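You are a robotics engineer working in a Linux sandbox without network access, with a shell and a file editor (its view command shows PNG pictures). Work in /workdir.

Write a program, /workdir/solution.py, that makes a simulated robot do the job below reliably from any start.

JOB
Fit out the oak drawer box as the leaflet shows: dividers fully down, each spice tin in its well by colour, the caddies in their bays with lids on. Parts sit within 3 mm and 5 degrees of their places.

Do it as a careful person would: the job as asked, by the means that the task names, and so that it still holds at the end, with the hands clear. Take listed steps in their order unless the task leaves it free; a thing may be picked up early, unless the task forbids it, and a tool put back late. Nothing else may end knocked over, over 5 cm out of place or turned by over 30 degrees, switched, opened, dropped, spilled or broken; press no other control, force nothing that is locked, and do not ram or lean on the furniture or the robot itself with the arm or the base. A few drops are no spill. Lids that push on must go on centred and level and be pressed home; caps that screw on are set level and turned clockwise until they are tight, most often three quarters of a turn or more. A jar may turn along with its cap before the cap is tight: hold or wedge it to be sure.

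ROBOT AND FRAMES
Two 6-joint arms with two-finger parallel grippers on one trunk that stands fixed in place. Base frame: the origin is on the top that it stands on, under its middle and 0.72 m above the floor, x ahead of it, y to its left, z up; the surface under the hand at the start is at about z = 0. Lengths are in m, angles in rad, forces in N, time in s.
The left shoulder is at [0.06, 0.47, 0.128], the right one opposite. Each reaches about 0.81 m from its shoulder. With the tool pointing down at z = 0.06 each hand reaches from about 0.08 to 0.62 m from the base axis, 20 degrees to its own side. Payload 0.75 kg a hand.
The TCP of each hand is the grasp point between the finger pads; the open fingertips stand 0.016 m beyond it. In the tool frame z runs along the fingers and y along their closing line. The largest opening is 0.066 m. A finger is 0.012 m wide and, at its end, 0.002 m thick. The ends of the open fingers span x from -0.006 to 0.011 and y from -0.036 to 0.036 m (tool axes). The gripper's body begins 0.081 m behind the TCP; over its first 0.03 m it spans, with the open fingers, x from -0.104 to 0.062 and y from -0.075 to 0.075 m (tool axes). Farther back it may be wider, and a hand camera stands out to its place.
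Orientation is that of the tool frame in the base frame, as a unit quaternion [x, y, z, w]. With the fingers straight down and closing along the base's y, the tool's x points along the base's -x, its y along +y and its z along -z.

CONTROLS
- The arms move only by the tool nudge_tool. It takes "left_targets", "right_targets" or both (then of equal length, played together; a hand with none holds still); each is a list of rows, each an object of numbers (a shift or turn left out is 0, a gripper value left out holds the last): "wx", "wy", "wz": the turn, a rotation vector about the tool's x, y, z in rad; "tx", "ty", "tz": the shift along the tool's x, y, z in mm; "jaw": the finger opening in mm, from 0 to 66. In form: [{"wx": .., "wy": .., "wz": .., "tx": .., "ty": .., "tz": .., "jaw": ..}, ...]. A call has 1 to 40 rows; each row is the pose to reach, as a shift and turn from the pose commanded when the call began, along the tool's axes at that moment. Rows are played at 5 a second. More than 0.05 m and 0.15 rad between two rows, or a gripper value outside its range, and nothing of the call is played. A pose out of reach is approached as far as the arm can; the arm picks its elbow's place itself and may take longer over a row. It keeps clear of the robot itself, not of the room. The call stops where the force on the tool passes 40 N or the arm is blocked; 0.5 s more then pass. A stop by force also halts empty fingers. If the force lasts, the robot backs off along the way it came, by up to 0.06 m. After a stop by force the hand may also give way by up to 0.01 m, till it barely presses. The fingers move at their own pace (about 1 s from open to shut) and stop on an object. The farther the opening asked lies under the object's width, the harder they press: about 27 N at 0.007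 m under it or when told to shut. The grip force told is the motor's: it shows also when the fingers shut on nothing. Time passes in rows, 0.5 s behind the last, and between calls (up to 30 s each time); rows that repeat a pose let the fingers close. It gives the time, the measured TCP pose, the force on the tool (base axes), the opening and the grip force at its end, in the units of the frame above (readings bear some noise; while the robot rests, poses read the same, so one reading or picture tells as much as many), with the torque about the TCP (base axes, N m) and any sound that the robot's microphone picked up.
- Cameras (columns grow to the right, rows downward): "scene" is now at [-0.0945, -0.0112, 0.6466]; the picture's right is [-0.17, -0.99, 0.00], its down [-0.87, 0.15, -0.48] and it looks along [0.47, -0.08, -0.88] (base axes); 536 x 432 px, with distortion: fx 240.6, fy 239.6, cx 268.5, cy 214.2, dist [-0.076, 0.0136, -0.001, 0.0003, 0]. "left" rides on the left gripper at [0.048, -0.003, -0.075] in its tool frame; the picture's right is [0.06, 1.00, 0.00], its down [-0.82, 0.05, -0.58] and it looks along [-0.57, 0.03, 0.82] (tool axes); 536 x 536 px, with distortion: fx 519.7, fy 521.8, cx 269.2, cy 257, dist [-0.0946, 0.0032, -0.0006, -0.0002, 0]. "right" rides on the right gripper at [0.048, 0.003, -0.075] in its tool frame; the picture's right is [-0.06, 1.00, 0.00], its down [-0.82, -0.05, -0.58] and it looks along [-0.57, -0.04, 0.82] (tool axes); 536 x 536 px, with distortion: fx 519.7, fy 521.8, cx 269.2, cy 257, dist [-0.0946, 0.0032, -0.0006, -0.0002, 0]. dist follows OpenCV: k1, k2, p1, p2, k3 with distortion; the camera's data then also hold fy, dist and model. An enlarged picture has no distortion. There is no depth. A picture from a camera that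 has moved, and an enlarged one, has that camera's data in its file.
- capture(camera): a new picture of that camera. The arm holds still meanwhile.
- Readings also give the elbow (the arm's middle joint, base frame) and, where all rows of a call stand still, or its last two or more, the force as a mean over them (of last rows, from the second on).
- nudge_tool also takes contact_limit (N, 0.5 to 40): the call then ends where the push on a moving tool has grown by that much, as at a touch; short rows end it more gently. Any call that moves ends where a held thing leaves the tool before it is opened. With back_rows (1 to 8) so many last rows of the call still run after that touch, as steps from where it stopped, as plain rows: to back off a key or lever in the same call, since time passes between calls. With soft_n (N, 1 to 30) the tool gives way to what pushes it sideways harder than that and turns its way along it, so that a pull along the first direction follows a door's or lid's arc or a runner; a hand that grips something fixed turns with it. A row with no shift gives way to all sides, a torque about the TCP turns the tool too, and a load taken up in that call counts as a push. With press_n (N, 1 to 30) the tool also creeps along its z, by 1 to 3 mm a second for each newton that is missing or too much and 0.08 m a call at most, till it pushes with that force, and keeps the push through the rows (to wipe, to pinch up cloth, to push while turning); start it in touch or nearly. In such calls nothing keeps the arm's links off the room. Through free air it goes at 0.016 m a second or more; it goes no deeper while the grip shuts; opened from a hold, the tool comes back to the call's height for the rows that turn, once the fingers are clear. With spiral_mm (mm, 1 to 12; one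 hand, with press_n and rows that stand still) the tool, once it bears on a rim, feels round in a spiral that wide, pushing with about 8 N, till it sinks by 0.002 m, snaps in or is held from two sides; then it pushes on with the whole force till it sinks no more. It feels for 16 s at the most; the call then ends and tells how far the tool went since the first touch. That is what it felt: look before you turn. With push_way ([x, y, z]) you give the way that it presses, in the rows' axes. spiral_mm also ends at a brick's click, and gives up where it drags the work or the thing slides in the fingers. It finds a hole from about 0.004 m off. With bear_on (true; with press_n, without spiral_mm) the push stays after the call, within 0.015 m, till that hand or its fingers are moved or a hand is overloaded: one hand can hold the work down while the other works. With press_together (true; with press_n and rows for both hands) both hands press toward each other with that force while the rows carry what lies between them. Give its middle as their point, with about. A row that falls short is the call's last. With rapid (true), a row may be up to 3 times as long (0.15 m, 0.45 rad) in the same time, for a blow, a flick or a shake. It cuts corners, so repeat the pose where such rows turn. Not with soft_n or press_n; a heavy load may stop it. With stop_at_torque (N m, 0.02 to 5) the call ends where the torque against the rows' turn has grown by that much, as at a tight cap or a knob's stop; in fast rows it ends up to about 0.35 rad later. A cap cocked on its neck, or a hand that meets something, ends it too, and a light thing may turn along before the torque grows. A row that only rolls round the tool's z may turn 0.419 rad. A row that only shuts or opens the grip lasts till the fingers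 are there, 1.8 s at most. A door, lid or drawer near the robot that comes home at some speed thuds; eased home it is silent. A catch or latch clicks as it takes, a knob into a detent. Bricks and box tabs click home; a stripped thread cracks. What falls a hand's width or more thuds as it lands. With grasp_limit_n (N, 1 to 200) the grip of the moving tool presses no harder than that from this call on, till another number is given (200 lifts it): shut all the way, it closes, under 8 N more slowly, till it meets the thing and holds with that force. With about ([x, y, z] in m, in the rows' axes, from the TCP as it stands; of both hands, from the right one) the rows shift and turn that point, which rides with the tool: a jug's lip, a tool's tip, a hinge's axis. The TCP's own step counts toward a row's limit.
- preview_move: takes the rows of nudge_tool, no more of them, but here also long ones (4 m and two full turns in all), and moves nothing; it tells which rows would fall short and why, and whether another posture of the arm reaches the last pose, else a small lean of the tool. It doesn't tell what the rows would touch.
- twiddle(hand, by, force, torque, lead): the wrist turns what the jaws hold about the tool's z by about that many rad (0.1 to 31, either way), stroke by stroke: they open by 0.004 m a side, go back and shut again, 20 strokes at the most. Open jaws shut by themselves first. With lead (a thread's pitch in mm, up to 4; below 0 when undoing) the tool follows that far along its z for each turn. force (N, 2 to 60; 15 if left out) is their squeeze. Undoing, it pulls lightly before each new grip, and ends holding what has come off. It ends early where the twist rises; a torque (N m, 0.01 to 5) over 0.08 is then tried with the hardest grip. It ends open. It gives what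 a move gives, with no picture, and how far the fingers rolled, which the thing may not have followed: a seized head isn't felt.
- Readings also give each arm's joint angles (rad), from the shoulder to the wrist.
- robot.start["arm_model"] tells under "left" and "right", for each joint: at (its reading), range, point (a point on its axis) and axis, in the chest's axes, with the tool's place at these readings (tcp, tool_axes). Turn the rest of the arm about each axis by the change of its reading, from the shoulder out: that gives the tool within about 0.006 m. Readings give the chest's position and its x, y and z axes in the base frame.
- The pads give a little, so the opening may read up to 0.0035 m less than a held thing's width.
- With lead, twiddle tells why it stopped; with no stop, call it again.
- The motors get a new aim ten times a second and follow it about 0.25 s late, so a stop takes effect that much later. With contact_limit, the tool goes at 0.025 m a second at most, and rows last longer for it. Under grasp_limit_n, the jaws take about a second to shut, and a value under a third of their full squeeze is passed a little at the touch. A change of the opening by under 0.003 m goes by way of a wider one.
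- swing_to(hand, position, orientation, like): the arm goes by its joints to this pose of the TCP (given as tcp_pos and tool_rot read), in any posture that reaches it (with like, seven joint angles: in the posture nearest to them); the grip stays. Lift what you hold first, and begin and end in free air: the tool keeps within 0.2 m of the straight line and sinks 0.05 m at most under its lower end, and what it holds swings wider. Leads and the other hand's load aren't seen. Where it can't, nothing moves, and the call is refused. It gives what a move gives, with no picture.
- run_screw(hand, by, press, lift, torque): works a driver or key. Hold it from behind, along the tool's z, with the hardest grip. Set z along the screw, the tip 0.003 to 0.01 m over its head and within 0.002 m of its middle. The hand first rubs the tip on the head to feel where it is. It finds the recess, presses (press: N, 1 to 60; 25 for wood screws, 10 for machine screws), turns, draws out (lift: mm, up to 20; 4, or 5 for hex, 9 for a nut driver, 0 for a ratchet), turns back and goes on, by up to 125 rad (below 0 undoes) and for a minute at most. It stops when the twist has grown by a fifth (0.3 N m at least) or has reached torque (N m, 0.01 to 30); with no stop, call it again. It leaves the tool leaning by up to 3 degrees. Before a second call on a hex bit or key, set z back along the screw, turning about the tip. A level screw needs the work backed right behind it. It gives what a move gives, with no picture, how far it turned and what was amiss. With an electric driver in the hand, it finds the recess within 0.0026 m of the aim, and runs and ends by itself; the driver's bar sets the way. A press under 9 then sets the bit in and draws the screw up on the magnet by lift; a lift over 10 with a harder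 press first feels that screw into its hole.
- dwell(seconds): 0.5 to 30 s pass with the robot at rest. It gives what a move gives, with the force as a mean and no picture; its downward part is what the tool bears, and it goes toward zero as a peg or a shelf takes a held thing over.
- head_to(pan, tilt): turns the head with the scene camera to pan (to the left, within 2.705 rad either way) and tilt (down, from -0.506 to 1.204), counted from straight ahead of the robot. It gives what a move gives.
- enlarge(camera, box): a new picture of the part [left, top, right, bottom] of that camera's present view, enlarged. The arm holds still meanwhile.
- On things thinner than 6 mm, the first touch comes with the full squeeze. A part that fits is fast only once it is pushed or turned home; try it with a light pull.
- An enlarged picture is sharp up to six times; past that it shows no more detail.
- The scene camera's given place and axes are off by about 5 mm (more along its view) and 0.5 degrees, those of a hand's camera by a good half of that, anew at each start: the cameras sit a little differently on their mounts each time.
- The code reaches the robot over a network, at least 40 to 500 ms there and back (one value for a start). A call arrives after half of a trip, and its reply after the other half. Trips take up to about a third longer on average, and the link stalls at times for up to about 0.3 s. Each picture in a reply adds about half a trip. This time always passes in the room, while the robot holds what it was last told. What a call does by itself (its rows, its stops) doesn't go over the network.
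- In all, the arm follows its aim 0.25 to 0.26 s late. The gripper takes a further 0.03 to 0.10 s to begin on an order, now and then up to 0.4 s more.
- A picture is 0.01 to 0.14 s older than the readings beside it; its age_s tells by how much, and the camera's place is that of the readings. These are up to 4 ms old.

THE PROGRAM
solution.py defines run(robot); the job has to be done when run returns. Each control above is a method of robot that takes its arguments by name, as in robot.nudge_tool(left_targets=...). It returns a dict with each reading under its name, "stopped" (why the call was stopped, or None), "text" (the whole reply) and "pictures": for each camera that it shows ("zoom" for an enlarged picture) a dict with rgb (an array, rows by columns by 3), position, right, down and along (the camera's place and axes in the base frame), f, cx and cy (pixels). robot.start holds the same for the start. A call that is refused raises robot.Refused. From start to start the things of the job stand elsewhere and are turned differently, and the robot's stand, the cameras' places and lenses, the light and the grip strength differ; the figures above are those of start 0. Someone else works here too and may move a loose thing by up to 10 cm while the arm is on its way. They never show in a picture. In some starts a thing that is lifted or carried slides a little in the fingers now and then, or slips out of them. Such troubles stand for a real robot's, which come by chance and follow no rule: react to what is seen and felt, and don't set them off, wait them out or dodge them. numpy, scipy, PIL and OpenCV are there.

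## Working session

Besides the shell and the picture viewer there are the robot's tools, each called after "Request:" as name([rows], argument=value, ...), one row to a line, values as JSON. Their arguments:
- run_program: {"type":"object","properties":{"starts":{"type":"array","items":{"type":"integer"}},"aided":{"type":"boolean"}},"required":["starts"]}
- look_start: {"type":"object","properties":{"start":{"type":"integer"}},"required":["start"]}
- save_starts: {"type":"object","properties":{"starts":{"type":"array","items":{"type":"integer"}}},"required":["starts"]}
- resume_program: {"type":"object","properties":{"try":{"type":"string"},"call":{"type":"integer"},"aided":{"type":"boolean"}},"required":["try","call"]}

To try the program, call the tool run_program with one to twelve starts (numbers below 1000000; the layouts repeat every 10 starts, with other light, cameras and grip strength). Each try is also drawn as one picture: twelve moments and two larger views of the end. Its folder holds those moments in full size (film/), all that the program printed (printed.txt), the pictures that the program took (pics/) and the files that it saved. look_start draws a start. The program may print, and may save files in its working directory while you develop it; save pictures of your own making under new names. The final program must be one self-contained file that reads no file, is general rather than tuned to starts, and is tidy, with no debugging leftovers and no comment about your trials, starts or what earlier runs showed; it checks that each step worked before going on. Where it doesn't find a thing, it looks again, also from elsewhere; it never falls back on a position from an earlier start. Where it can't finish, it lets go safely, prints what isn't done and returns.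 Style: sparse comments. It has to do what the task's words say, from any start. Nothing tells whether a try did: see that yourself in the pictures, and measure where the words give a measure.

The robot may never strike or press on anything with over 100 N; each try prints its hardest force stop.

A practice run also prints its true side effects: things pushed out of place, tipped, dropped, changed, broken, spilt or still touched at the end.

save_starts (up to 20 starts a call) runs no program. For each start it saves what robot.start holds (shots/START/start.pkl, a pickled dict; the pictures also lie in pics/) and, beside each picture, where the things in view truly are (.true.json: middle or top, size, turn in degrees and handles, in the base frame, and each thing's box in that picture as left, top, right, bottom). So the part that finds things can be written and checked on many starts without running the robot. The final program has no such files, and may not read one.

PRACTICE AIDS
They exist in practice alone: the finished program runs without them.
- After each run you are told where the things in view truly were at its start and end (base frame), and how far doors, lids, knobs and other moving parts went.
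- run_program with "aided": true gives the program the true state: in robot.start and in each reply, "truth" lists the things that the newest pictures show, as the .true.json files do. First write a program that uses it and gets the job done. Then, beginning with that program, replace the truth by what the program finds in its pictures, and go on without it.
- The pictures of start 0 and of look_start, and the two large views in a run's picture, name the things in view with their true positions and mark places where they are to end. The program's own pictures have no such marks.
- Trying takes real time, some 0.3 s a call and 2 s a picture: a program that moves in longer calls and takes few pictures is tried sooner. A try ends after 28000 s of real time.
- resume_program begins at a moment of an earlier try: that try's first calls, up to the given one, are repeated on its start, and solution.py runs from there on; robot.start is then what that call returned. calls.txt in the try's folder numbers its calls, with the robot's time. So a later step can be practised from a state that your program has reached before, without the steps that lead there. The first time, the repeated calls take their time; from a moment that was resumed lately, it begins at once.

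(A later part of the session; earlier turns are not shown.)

```bash
cd /workdir && cat src/g_plan.py src/e_arm.py
```

```text
# ---------------------------------------------------------------- choosing grips

CRUISE = 0.105
PAD_X = 2.5 * MM

# first and last are (arm, grasp) and goal is (host, seat); without a goal the part only changes grip.
Plan = namedtuple("Plan", "cost first meeting last goal stop")


def block_points(shape, step=14 * MM):
    out = []
    for lo, hi in shape.blocks:
        axes = [np.linspace(a, b, 1 + math.ceil((b - a) / step)) for a, b in zip(lo, hi)]
        P = np.stack(np.meshgrid(*axes), -1).reshape(-1, 3)
        out.append(P[((P == lo) | (P == hi)).any(1)])
    return np.concatenate(out)


def finger_points():
    """Rim of the finger on the +y side, with its pad, from the tip to the root."""
    profile = np.array([(0, -3, 9, 0, 2), (14, -7, 11.5, 0, 8), (51, -20, 18.3, 5, 25.3), (63, -24, 31, 6, 27),
                        (90, -18, 18, 7, 27)])
    out = []
    for h in (0, 3, 6, 9, 12, 16, 20, 25, 31, 37, 44, 51, 63, 76, 90):
        x0, x1, y0, y1 = [np.interp(h, profile[:, 0], column) for column in profile.T[1:]]
        out += [(x, y, TIP / MM - h) for x in np.linspace(x0, x1, 3 + (h > 18) * 2) for y in (y0, y1)]
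    return np.array(out) * MM


FINGER_POINTS = finger_points()
BODY_POINTS = np.r_[block_points(PALM), block_points(LENS)]
FOREARM_POINTS = block_points(FOREARM, 30 * MM)


def hand_points(jaw):
    one = FINGER_POINTS + (0, jaw / 2, 0)
    return np.r_[one, one * (1, -1, 1), BODY_POINTS]


def clearance(points, H, solids):
    """Room between points of the hand and the solids, less an allowance that grows away from the fingertips."""
    P = apply(H, points)
    room = P[:, 2]
    for shape, T in solids:
        room = np.minimum(room, shape.distance(apply(inv(T), P)))
    return float((room - 0.05 * (TIP - points[:, 2])).min())


class Grasp:
    """The fingertips lie at `tip` (mm, part's frame), or `deeper` than that; at yaw 0 they close along the part's y."""

    def __init__(self, tip, yaw, pitch, width, cost, deeper=0):
        self.T = pose(np.array(tip) * MM) @ rz(yaw * DEG) @ DOWN @ ry(pitch * DEG) @ shift(-PAD_X, 0, deeper * MM - TIP)
        self.width, self.cost = width * MM, cost + (pitch / 35) ** 2
        self.wide, self.loose = min(OPEN, self.width + 22 * MM), self.width + 5 * MM

    def turned(self, F):
        """The same grip on another side of the part."""
        other = copy.copy(self)
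        other.T = F @ self.T
        return other

    def holds(self, arm):
        return -4.2 * MM < arm.width - self.width < 5 * MM

    def palm(self):
        return self.T[:3, 3] - 0.09 * self.T[:3, 2]

    def from_above(self, T):
        return T[2, :3] @ self.T[:3, 2] < -0.5


ACROSS, ALONG = (90, -90), (0, 180)


def grasps(kind):
    leans = (0, -10, 10, -20, 20, -30, 30)
    if kind in ("dark", "twin", "cross"):
        places = {"twin": (0, -12, 12, -56, 56, -70, 70, -82, 82)}.get(kind, (0, -12, -28, -46, 46, -64, 64, -82, 82, -100, 100))
        return [Grasp((0, y, 15), a, p, 8, (y / 60) ** 2) for y in places for a in ACROSS for p in leans]
    if kind == "rack":
        return [Grasp((0, 0, 6), a, p, 52, 0) for a in ALONG for p in leans[:5]]
    if kind == "tin":
        return [Grasp((0, 0, z), a, p, 40, (z - 38) / 10)
                for z in (38, 42, 46) for a in range(0, 360, 15) for p in leans[:5]]
    if kind == "lid":
        return [Grasp(np.r_[6 * math.sin(p * DEG) * rz(a * DEG)[:2, 0], 13.5 + abs(p) / 12], a, p, 14, 0)
                for a in range(0, 360, 15) for p in leans]
    leans += (-40, 40)
    return ([Grasp((0, y, 43), a, p, 56, abs(y) / 60) for y in (0, -20, 20) for a in ACROSS for p in leans]
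            + [Grasp((x, y, 43), a, p, 5, 0.3 + abs(y) / 40)
               for x in (-25.5, 25.5) for y in (0, -15, 15) for a in ACROSS for p in leans]
            + [Grasp((x, y, 43), a, p, 5, 0.6 + abs(x) / 40)
               for x in (0, -8, 8) for y in (-41.5, 41.5) for a in ALONG for p in leans])


def rescue_grasps(kind):
    """Grips for a part that has fallen over: slanting ones to stand it up, and others to shift it as it lies."""
    slants, quarter = (-55, -45, -35, 35, 45, 55), about_middle(SHAPES[kind], ry(90 * DEG))
    if kind == "caddy":
        outer = [Grasp((0, y, 40), a, p, 55, 1 + abs(y) / 60) for y in (0, -22, 22) for a in ACROSS for p in (0, -20, 20, -45, 45)]
        return ([Grasp((x, y, 42), a, p, 5, 0.6) for x in (-10, 10) for y in (-41.5, 41.5) for a in ALONG for p in slants]
                + [g.turned(F) for g in outer for F in flips(kind)])
    if kind == "tin":
        out = [Grasp((0, 0, 40), a, p, 40, 0, 7) for a in ACROSS + ALONG for p in slants]
        out += [Grasp((0, 0, 30), a, p, 40, 1, 7).turned(quarter) for a in ALONG for p in (0, -20, 20)]
    elif kind in ("dark", "twin", "cross"):
        out = [Grasp((0, y, z), a, p, 40, abs(y) / 15 + z / 20).turned(quarter)
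               for y in (0, -14) for z in (17.3, 12) for a in ACROSS for p in (0, -10, 10)]
        for g in out:
            g.wide = 50 * MM
    else:
        out = []
    return [g.turned(F) for g in out for F in flips(kind)[:2]]


def upright(T):
    return T[2, 2] > 0.9


def before_grip(T, g, height):
    """Where the hand comes from: from above, or along its fingers if the part is not upright."""
    H = T @ g.T
    return raised(H, height) if upright(T) else H @ shift(z=height / H[2, 2])


def alike(kind):
    """The turns that leave a part looking the same."""
    step = {"tin": 15, "rack": 180, "caddy": 180, "lid": 180}.get(kind, 360)
    return [rz(a * DEG) for a in range(0, 360, step)]


def raised(T, height):
    return shift(z=height) @ T


def strain(arm, H):
    """How awkward a pose is for the arm; infinite where it is not safely within reach."""
    q = arm.rough_joints(H)
    if q is None or (q < Q_LOW + (0.1, 0.1, 0.2, 0.3, 0.4, 0.15)).any() or (q > Q_HIGH - (0.1, 0.1, 0.2, 0.3, 0.06, 0.15)).any():
        return math.inf
    leaning_back = 0.025 * math.cos(q[1]) - 0.32 * math.sin(q[1])
    elbow = abs(SHOULDER[arm.name][1] - leaning_back * math.sin(q[0])) + 0.04 * abs(math.cos(q[0]))
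    cramped = max(0.0, elbow + 0.08 - arm.side_limit) / 0.01
    return 2 * max(0.0, 1.0 - q[2]) ** 2 + 0.02 * q[5] ** 2 + 2 * max(0.0, 0.8 - q[4]) ** 2 + cramped ** 2


def jutting(arm, H):
    """How far the hand is too close to the side of the room."""
    return max(0.0, (apply(H, BODY_POINTS)[:, 1] * arm.outward).max() + 0.015 - arm.side_limit)


def crowding(room, wanted):
    return math.inf if room < 0.3 * MM else 2 * max(0.0, 1 - room / wanted) ** 2


class Planner:
    """Picks hands and grips for one part, with a hand-over or a stop on the way where one grip cannot do it all."""

    def __init__(self, world, thing):
        self.world, self.thing = world, thing
        usable = [g for g in grasps(thing.kind) + (rescue_grasps(thing.kind) if thing.ways else [])
                  if clearance(hand_points(g.wide), raised(g.T, 1), [(thing.shape, shift(z=1))]) > 1.5 * MM]
        self.holds = [(arm, g) for arm in world.arms for g in usable]
        self.solids = [(t.shape, t.at()) for t in world.things() if t is not thing] + world.fixtures
        self.solids.append((HANDLE, world.box.at()))
        self.known = {}

    def room(self, H, jaw):
        key = (H.round(4) + 0.0).tobytes(), jaw
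            near = [(s, T) for s, T in self.solids if s.distance(apply(inv(T), H[None, :3, 3]))[0] < 0.17]
            self.known[key] = clearance(hand_points(jaw), H, near)

    def hidden(self, T, holds):
        """The share of the part's outline that the hands hide from the scene camera."""
        shape, back = self.thing.shape, inv(self.world.head.cam)
        P = apply(back @ T, shape.edges(inv(back @ T)[:3, 3])[0][::9])
        P = P[unhidden(P, [(shape, back @ T, SNUG)])]
        solids = [(s, back @ S, 2 * MM) for arm, g in holds
                  for s, S in arm_solids(arm.name, T @ g.T, arm.rough_joints(T @ g.T), g.width)]
        return 1 - unhidden(P, solids).mean()

    @staticmethod
    def reach(arm, T, g):
        if not g.from_above(T):
            return math.inf
        poses = [T @ g.T, raised(T @ g.T, CRUISE - T[2, 3])] + ([] if upright(T) else [before_grip(T, g, 0.075)])
        return max(strain(arm, H) for H in poses)

    def picking(self, arm, g, T, shut=False):
        cost = self.reach(arm, T, g)
        if cost < math.inf:
            upper, fore, _, _, H = links(arm.name, arm.rough_joints(T @ g.T))
            own = min(clearance(BODY_POINTS, H, [(UPPER_ARM, upper)] + self.world.fixtures) - 8 * MM,
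                      POLE.distance(apply(fore, FOREARM_POINTS)).min() - 25 * MM)
            base = KEEP_OUT.distance(apply(shift(*-SHOULDER[arm.name][:2]) @ H, hand_points(OPEN))).min()
            cost += 4 * crowding(base + 6 * MM, 22 * MM) + (jutting(arm, T @ g.T) / 0.015) ** 2
            cost += crowding(self.room(T @ g.T, 0.0 if shut else g.wide), 8 * MM) + crowding(own, 25 * MM)
            if not upright(T):
                cost += max(crowding(self.room(before_grip(T, g, height), g.wide), 5 * MM) for height in (0.02, 0.045))
        return cost

    @staticmethod
    def overhang(arm, g):
        """Grows steeply as the part's weight gets the leverage to turn it in the fingers."""
        return (abs(apply(g.T, (PAD_X, 0, TIP))[1]) / (2.7 * MM * arm.squeeze)) ** 8

    def placing(self, arm, g, goals):
        best = math.inf, None
        for goal in goals:
            T = goal[0].at() @ goal[1]
            key = arm.name, ((T @ g.T).round(4) + 0.0).tobytes()
                cost = 2 * self.reach(arm, T, g)
                if cost < math.inf:
                    cost += crowding(self.room(T @ g.T, g.loose), 4 * MM)
                if cost < math.inf:
                    cost += 1.5 * self.hidden(raised(T, 0.04), [(arm, g)])
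                self.known[key] = cost
            if self.known[key] < best[0]:
                best = self.known[key], goal
        return best[0] + self.overhang(arm, g), best[1]

    def still_fits(self, arm):
        """Whether the part can reach its place as it now lies in the fingers."""
        H = self.thing.place() @ self.thing.grasp.T
        return self.room(H, self.thing.grasp.loose) > -1.5 * MM and arm.joints(raised(H, -6 * MM)) is not None

    def pressing(self):
        """A hand and its pose with shut fingertips on the higher end of a divider."""
        T = self.thing.at()
        y = 80 * np.clip(T[2, 1] / 0.01, -1, 1)
        options = [(arm, Grasp((0, y, 40), a, p, 0, 0)) for arm in self.world.arms for a in range(0, 360, 30)
                   for p in (0, -15, 15, -30)]
        cost, arm, g = min(((self.picking(arm, g, T, True) + g.cost, arm, g) for arm, g in options), key=lambda x: x[0])
        if cost == math.inf:
            raise Trouble("no way to press it")
        return arm, T @ g.T

    def meeting(self, giver, g, taker, h):
        """The part's pose for passing it from one hand to the other, with its cost."""
        def hand(T, grasp):
            return arm_solids("left", T @ grasp.T, np.zeros(6), grasp.wide)[:4]

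        high = shift(z=1)
        for a, b in ((g, h), (h, g)):
            if any(clearance(hand_points(a.wide), high @ a.T @ shift(z=-d), hand(high, b)) < 18 * MM for d in (0, 0.05)):
                return math.inf, None
        between = -g.T[:3, 2] - h.T[:3, 2]
        roll = ry(-math.atan2(between[0], between[2]))
        spots = [shift(x, y, CRUISE) @ rz(a * DEG) @ roll for x in (0.24, 0.3, 0.36) for y in (-0.05, 0, 0.05)
                 for a in range(0, 360, 20)]
        best = math.inf, None
        for cost, T in sorted(((sum(strain(arm, T @ grasp.T @ shift(z=-0.05)) + strain(arm, T @ grasp.T)
                                    for arm, grasp in ((giver, g), (taker, h))) / 2, T) for T in spots), key=lambda x: x[0]):
            if cost >= best[0]:
                break
            for (arm, a), (second, b) in (((giver, g), (taker, h)), ((taker, h), (giver, g))):
                solids = arm_solids(second.name, T @ b.T, second.rough_joints(T @ b.T), b.wide) + self.world.fixtures
                H = T @ a.T @ shift(z=-0.05)
                fore = links(arm.name, arm.rough_joints(T @ a.T))[1]
                room = min([clearance(BODY_POINTS, homeward(arm, H, d), solids) for d in (0.03, 0.07, 0.12)]
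                           + [s.distance(apply(inv(S) @ fore, FOREARM_POINTS)).min() for s, S in solids])
                cost += crowding(room - 15 * MM, 20 * MM) + 0.1 * strain(arm, homeward(arm, H, 0.12))
            cost += self.hidden(T, [(giver, g), (taker, h)])
            if cost < best[0]:
                best = cost, T
        return best

    def by_hand_over(self, picks, places, limit):
        palms = {hold: hold[1].palm().tolist() for hold in [*picks, *places]}
        pairs = sorted(((2 + c + 0.25 * a[1].cost + d + b[1].cost, a, b) for a, c in picks.items()
                        for b, (d, _) in places.items() if a[0] is not b[0] and math.dist(palms[a], palms[b]) > 0.14),
                       key=lambda x: x[0])
        found = []
        for cost, a, b in pairs[:1500]:
            if cost >= limit or len(found) == 4:
                break
            extra, T = self.meeting(*a, *b)
            if T is not None:
                found.append(Plan(cost + extra, a, T, b, places[b][1], None))
                limit = min(limit, cost + extra)
        return found

    def free_spots(self):
        """Level places with room for the part: those most evenly within both arms' reach, and its old place."""
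        thing, box = self.thing, self.world.box.at()
        P = np.array([(x, y, 0.005) for x in np.arange(0.06, 0.53, 0.02) for y in np.arange(-0.22, 0.23, 0.02)])
        P = sorted(P, key=lambda p: math.hypot(p[0] - 0.06, abs(p[1]) + 0.47))
        held = thing.parent in self.world.arms
        lay = thing.origin if held else thing.at()
        if not upright(lay):
            old = corners(thing.shape, lay).mean(0)
            P = [(old[0] + x, old[1] + y, 0.005) for x, y in ((0, 0), (-0.06, 0), (0, 0.06), (0, -0.06))] + P
        P = np.array(P)
        room = np.min([s.distance(apply(inv(T), P)) for s, T in self.solids], 0)
        radius = np.linalg.norm(corners(thing.shape, np.eye(4))[0, :2])
        spots = []
        for p in P[room > radius + 0.018]:
            if len(spots) < (8 if upright(lay) else 11) and all(np.linalg.norm(p[:2] - T[:2, 3]) > 0.05 for T in spots):
                spots.append(shift(*p[:2]))
        spots = [(0.0, T @ rz(a * DEG)) for T in spots for a in range(0, 360, 30)]
        if not upright(lay):
            sides = [resting(thing.shape, turn(axis, a * DEG)) for axis in (1, 0)[:1 + (thing.kind == "caddy")] for a in ACROSS]
            spots += [(8.0, T @ side) for _, T in spots for side in sides]
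        elif held:
            outline = apply(lay, thing.shape.edges(np.ones(3))[0][::5])
            if all(s.distance(apply(inv(T), outline)).min() > 4 * MM for s, T in self.solids):
                spots += [(0.0, lay @ S) for S in alike(thing.kind)]
        if thing.kind == "caddy":
            spots += [(1.5, box @ shift(BAYS[1][0, 3], y, 48 * MM) @ rz(a * DEG)) for y in (-0.03, -0.065) for a in ACROSS]
        return spots

    def by_stop(self, picks, places):
        """Plans that set the part down where it can next be gripped for its place, or for standing it up."""
        placers = {hold: cost for hold, (cost, _) in places.items() if cost < math.inf}
        righters = {hold: 0.0 for hold in self.holds if hold[1].from_above(np.eye(4))}
        outer = {hold: cost for hold, cost in picks.items() if hold[1].width > 0.03}
        ranked = [sorted(((c + h[1].cost, h) for h, c in costs.items()), key=lambda x: x[0])
                  for costs in (picks, placers, outer, righters)]
        found = []
        for cost, T in self.free_spots():
            chosen = []
            for options in ranked[:2] if upright(T) else ranked[2:]:
                if cost < min([math.inf] + [p.cost - 2 for p in found]):
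                    options = [x for x in options if x[1][1].from_above(T)][:60]
                    options = sorted(options, key=lambda x: x[0] + self.reach(x[1][0], T, x[1][1]))[:4]
                    c, hold = min(((c + self.picking(*h, T), h) for c, h in options), key=lambda x: x[0], default=(math.inf, None))
                    cost += 0.8 * c
                    chosen.append(hold)
            if len(chosen) == 2:
                found.append(Plan(2 + cost, chosen[0], None, chosen[0], None, T))
        return found

    def plan(self, goals):
        thing = self.thing
        goals = [(host, seat @ S) for host, seat in goals for S in alike(thing.kind)]
        if thing.parent in self.world.arms:
            picks = {(thing.parent, thing.grasp): 0.0}
        else:
            T = thing.at()
            picks = {(arm, g): self.picking(arm, g, T) + self.overhang(arm, g)
                     + 1.5 * sum(np.less(apart(T @ g.T, H), (0.012, 0.2)).all() for H in thing.missed) for arm, g in self.holds}
        picks = {hold: cost for hold, cost in picks.items() if cost < math.inf}
        places = {hold: self.placing(*hold, goals) for hold in picks}
        spent = 30 * (thing.failures >= 2)
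        plans = [Plan(picks[h] + h[1].cost + cost + spent, h, None, h, goal, None) for h, (cost, goal) in places.items()]
        direct = min([math.inf] + [p.cost for p in plans])
        if direct > (20 if thing.stops or thing.parent else 4.5):
            places = {hold: self.placing(*hold, goals) for hold in self.holds}
            if thing in self.world.dividers:
                places = {hold: place if place[0] < math.inf else (12 + self.overhang(*hold), None)
                          for hold, place in places.items() if hold[1].from_above(np.eye(4))}
                plans += self.by_hand_over(picks, places, direct)
            else:
                plans += self.by_stop(picks, places)
        best = min(plans, key=lambda p: p.cost, default=None)
        if best is None or best.cost == math.inf:
            raise Trouble("no way to grip it")
        return best


# ---------------------------------------------------------------- the arms

DOWN = ry(math.pi)
OPEN = 66 * MM
JOINT_SIGNS = {"left": np.array([-1, 1, 1, -1, 1, -1]), "right": np.ones(6)}
JOINT_ERROR = np.array([0.015, 0.015, 0.015, 0.04, 0.04, 0.04])
BASE_ERROR = np.array([6, 5, 2]) * MM


class Trouble(Exception):
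    """A step did not work."""


class Lost(Trouble):
    """The part is not where it was thought to be."""


class Dropped(Lost):
    """The part has left the fingers."""


def weight_torque(side, q):
    a, b, _, d, _ = links(side, q)
    masses = [(0.79, a, 0.21, 2), (0.73, b, 0.184, 3), (0.715, d, 0.1, 5)]
    axes = [(1, a, a[:3, 1]), (2, b, b[:3, 1]), (3, d, b[:3, 2]), (4, d, d[:3, 1])]
    torque = np.zeros(6)
    for kg, T, z, joints in masses:
        for j, pivot, axis in axes[:joints - 1]:
            arm = T[:3, 3] + z * T[:3, 2] - pivot[:3, 3]
            torque[j] += 9.81 * kg * (axis[0] * arm[1] - axis[1] * arm[0])
    return torque


def arm_solids(side, H, q, jaw):
    upper, fore = links(side, q)[:2]
    fingers = [(FINGERS[k], H @ shift(y=k * jaw / 2)) for k in (-1, 1)]
    return fingers + [(PALM, H), (LENS, H), (FOREARM, fore), (UPPER_ARM, upper)]


def homeward(arm, H, distance):
    way = (SHOULDER[arm.name] - H[:3, 3])[:2]
    return shift(*way / np.linalg.norm(way) * distance) @ H


class Arm:
    """Moves one arm against its joints' friction and learns how its true pose differs from the readings."""

    def __init__(self, robot, side):
        self.robot, self.name, self.outward = robot, side, np.sign(SHOULDER[side][1])
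        self.camera, self.wide = HAND_CAMERA[side], Picture(robot.start["pictures"][side], self)
        rng = np.random.default_rng(0)
        self.waves = rng.normal(size=(12, 6)) * [2.0, 2.0, 1.5, 1.0, 1.0, 1.0]
        self.squeeze = 15.0
        self.side_limit = 0.65  # how far to its side the room is known to be free
        self.read(robot.start)
        self.error = np.zeros(self.error_model(self.q).shape[1])
        self.error_cov = np.eye(len(self.error))
        self.slack = np.zeros(6)
        self.shoulder_drag = np.zeros(3)
        self.command, self.jaw = forward(side, self.q), OPEN

    def read(self, reply):
        q = np.delete(reply[self.name + "_joint angles"], 2) * JOINT_SIGNS[self.name]
        finer = np.clip(reply[self.name + "_tcp_pos"] - forward(self.name, q)[:3, 3], -MM, MM)
        self.q = q + 0.7 * np.linalg.pinv(jacobian(self.name, q)[:3], 0.1) @ finer
        self.width = reply[self.name + "_grip_width"]
        self.squeeze = max(self.squeeze, reply[self.name + "_grip_force"])

    def error_model(self, q):
        """How joint offsets, sag, a shifted base and a smooth remainder move the TCP."""
        J, phase = jacobian(self.name, q), self.waves @ q
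        smooth = np.r_[np.cos(phase), np.sin(phase)] / math.sqrt(len(phase))
        return np.c_[J * JOINT_ERROR, np.eye(6)[:, :3] * BASE_ERROR,
                     (J * weight_torque(self.name, q))[:, 1:5] * [0.0015, 0.002, 0.008, 0.008],
                     np.kron(smooth, np.diag([MM] * 3 + [0.004] * 3))]

    def true_pose(self, q):
        return moved(forward(self.name, q), self.error_model(q) @ self.error + self.slack)

    def at(self, poses=()):
        return poses[self.name] if self.name in poses else self.true_pose(self.q)

    def spread(self):
        A = self.error_model(self.q)
        return A @ self.error_cov @ A.T + np.diag([0.5 * MM] * 3 + [0.002] * 3) ** 2

    def learn(self, H, cov):
        A, prior = self.error_model(self.q), self.spread()
        gain = self.error_cov @ A.T @ np.linalg.inv(prior)
        seen = gap(H, forward(self.name, self.q))
        self.error = self.error + gain @ (seen - A @ self.error)
        self.error_cov = self.error_cov - gain @ (prior - cov) @ gain.T
        self.slack = seen - A @ self.error

    def rough_joints(self, H):
        q = inverse(self.name, shift(*-self.error[6:9] * BASE_ERROR) @ H)
        return None if q is None else q - self.error[:6] * JOINT_ERROR

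    def joints(self, H):
        """The joint readings at which the TCP truly is at H, or None."""
        q = self.rough_joints(H)
        for _ in range(3):
            if q is not None:
                q = inverse(self.name, moved(H, -self.error_model(q) @ self.error - self.slack))
        return q if q is not None and (q > Q_LOW).all() and (q < Q_HIGH).all() else None

    def solids(self, poses=()):
        return arm_solids(self.name, self.at(poses), self.q, self.width)

    def picture(self, points=None):
        """A picture from the hand, enlarged if points are given. Its camera data refine the joint readings."""
        if points is None:
            picture = Picture(self.robot.capture(camera=self.name)["pictures"][self.name], self)
        else:
            picture = enlarged(self.robot, self.name, self.wide, apply(inv(self.at() @ self.camera), points))
        q = inverse(self.name, picture.cam @ inv(HAND_CAMERA[self.name]))
        if q is not None and np.abs(q - self.q).max() < 0.03:
            self.q = q
        picture.cam = self.at() @ self.camera
        return picture

    def lead(self, q, way):
        """How far the command must lie from q for joints that arrive there going the given way."""
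        g = weight_torque(self.name, q)
        friction = np.array([2.5, 10 + 1.3 * abs(g[1]), 5.5, 1.8, 3, 2.5])
        lead = 0.001 * (g * [0, 3.4, 1.9, 12, 8, 0] + way * friction)
        lead[1] += self.shoulder_drag[int(way[1])]
        return lead

    def call(self, control, command, **arguments):
        try:
            reply = getattr(self.robot, control)(**arguments)
        except self.robot.Refused as refusal:
            raise Trouble(str(refusal))
        self.read(reply)
        self.command = forward(self.name, self.q) if reply["stopped"] else command
        if reply["stopped"]:
            raise (Dropped if "left the tool" in reply["stopped"] else Trouble)(reply["stopped"].split(";")[0])
        reached = forward(self.name, self.q + self.lead(self.q, np.zeros(6)))
        if "out of reach" in reply["text"] and apart(reached, command)[0] > 3 * MM:
            self.command = reached
            if apart(reached, command)[0] > 12 * MM:
                raise Trouble(f"the {self.name} arm fell short")

    def swing(self, T):
        like = np.insert(inverse(self.name, T) * JOINT_SIGNS[self.name], 2, 0).tolist()
        self.call("swing_to", T, hand=self.name, position=T[:3, 3].tolist(), orientation=to_quat(T), like=like)

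    def play(self, poses, jaws):
        for first in range(0, len(poses), 40):
            rows = []
            for T, jaw in zip(poses[first:first + 40], jaws[first:]):
                D = inv(self.command) @ T
                values = np.r_[rotvec(D[:3, :3]), D[:3, 3] / MM, min(66.0, max(0.0, jaw / MM))].tolist()
                rows.append(dict(zip(("wx", "wy", "wz", "tx", "ty", "tz", "jaw"), values)))
            self.jaw = jaw
            self.call("nudge_tool", T, **{self.name + "_targets": rows})

    def grip(self, jaw, rows=5):
        self.play([self.command] * rows, [jaw] * rows)

    def follow(self, path, jaw=None, rest=2, anchor=False):
        """Takes the TCP through true poses, one a row, and then stops leaning on the friction.

        Rows are relative, so the command drifts; with anchor, the move ends on an absolute command.
        """
        aims, before, way = [], self.q, np.zeros(6)
        for H in path:
            nearby = (self.joints(homeward(self, H, d)) for d in ((0,) if H is path[-1] else (0, 0.005, 0.012, 0.025)))
            q = next((q for q in nearby if q is not None), None)
            if q is None:
                raise Trouble(f"out of the {self.name} arm's reach")
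            moves = np.abs(q - before) > 1e-3
            way, before = np.where(moves, np.sign(q - before), way), np.where(moves, q, before)
            aims.append(forward(self.name, q + self.lead(q, way)))
        at_ease = forward(self.name, q + self.lead(q, 0 * way))
        aims += aims[-1:] * rest + [at_ease] * (rest > 0)
        self.play(aims, [self.jaw if jaw is None else jaw] * len(aims))
        if anchor:
            self.swing(at_ease)
            self.shoulder_drag[int(way[1])] += 0.2 * abs(way[1]) * np.clip(q[1] - self.q[1], -0.006, 0.006)

    def settle(self, H, points, tolerance, tries=2):
        """Corrects the hand's pose, if possible without moving the stiff shoulder."""
        for _ in range(tries):
            miss = apply(self.at(), points) - apply(H, points)
            q = self.joints(H)
            if q is None or np.abs(miss * (1, 1, 0.6)).max() < tolerance:
                break
            rise = (self.q[1] - q[1]) / np.linalg.solve(jacobian(self.name, q), np.eye(6)[2])[1]
            self.follow([shift(z=rise * (abs(rise) < 1.3 * tolerance)) @ H])
```

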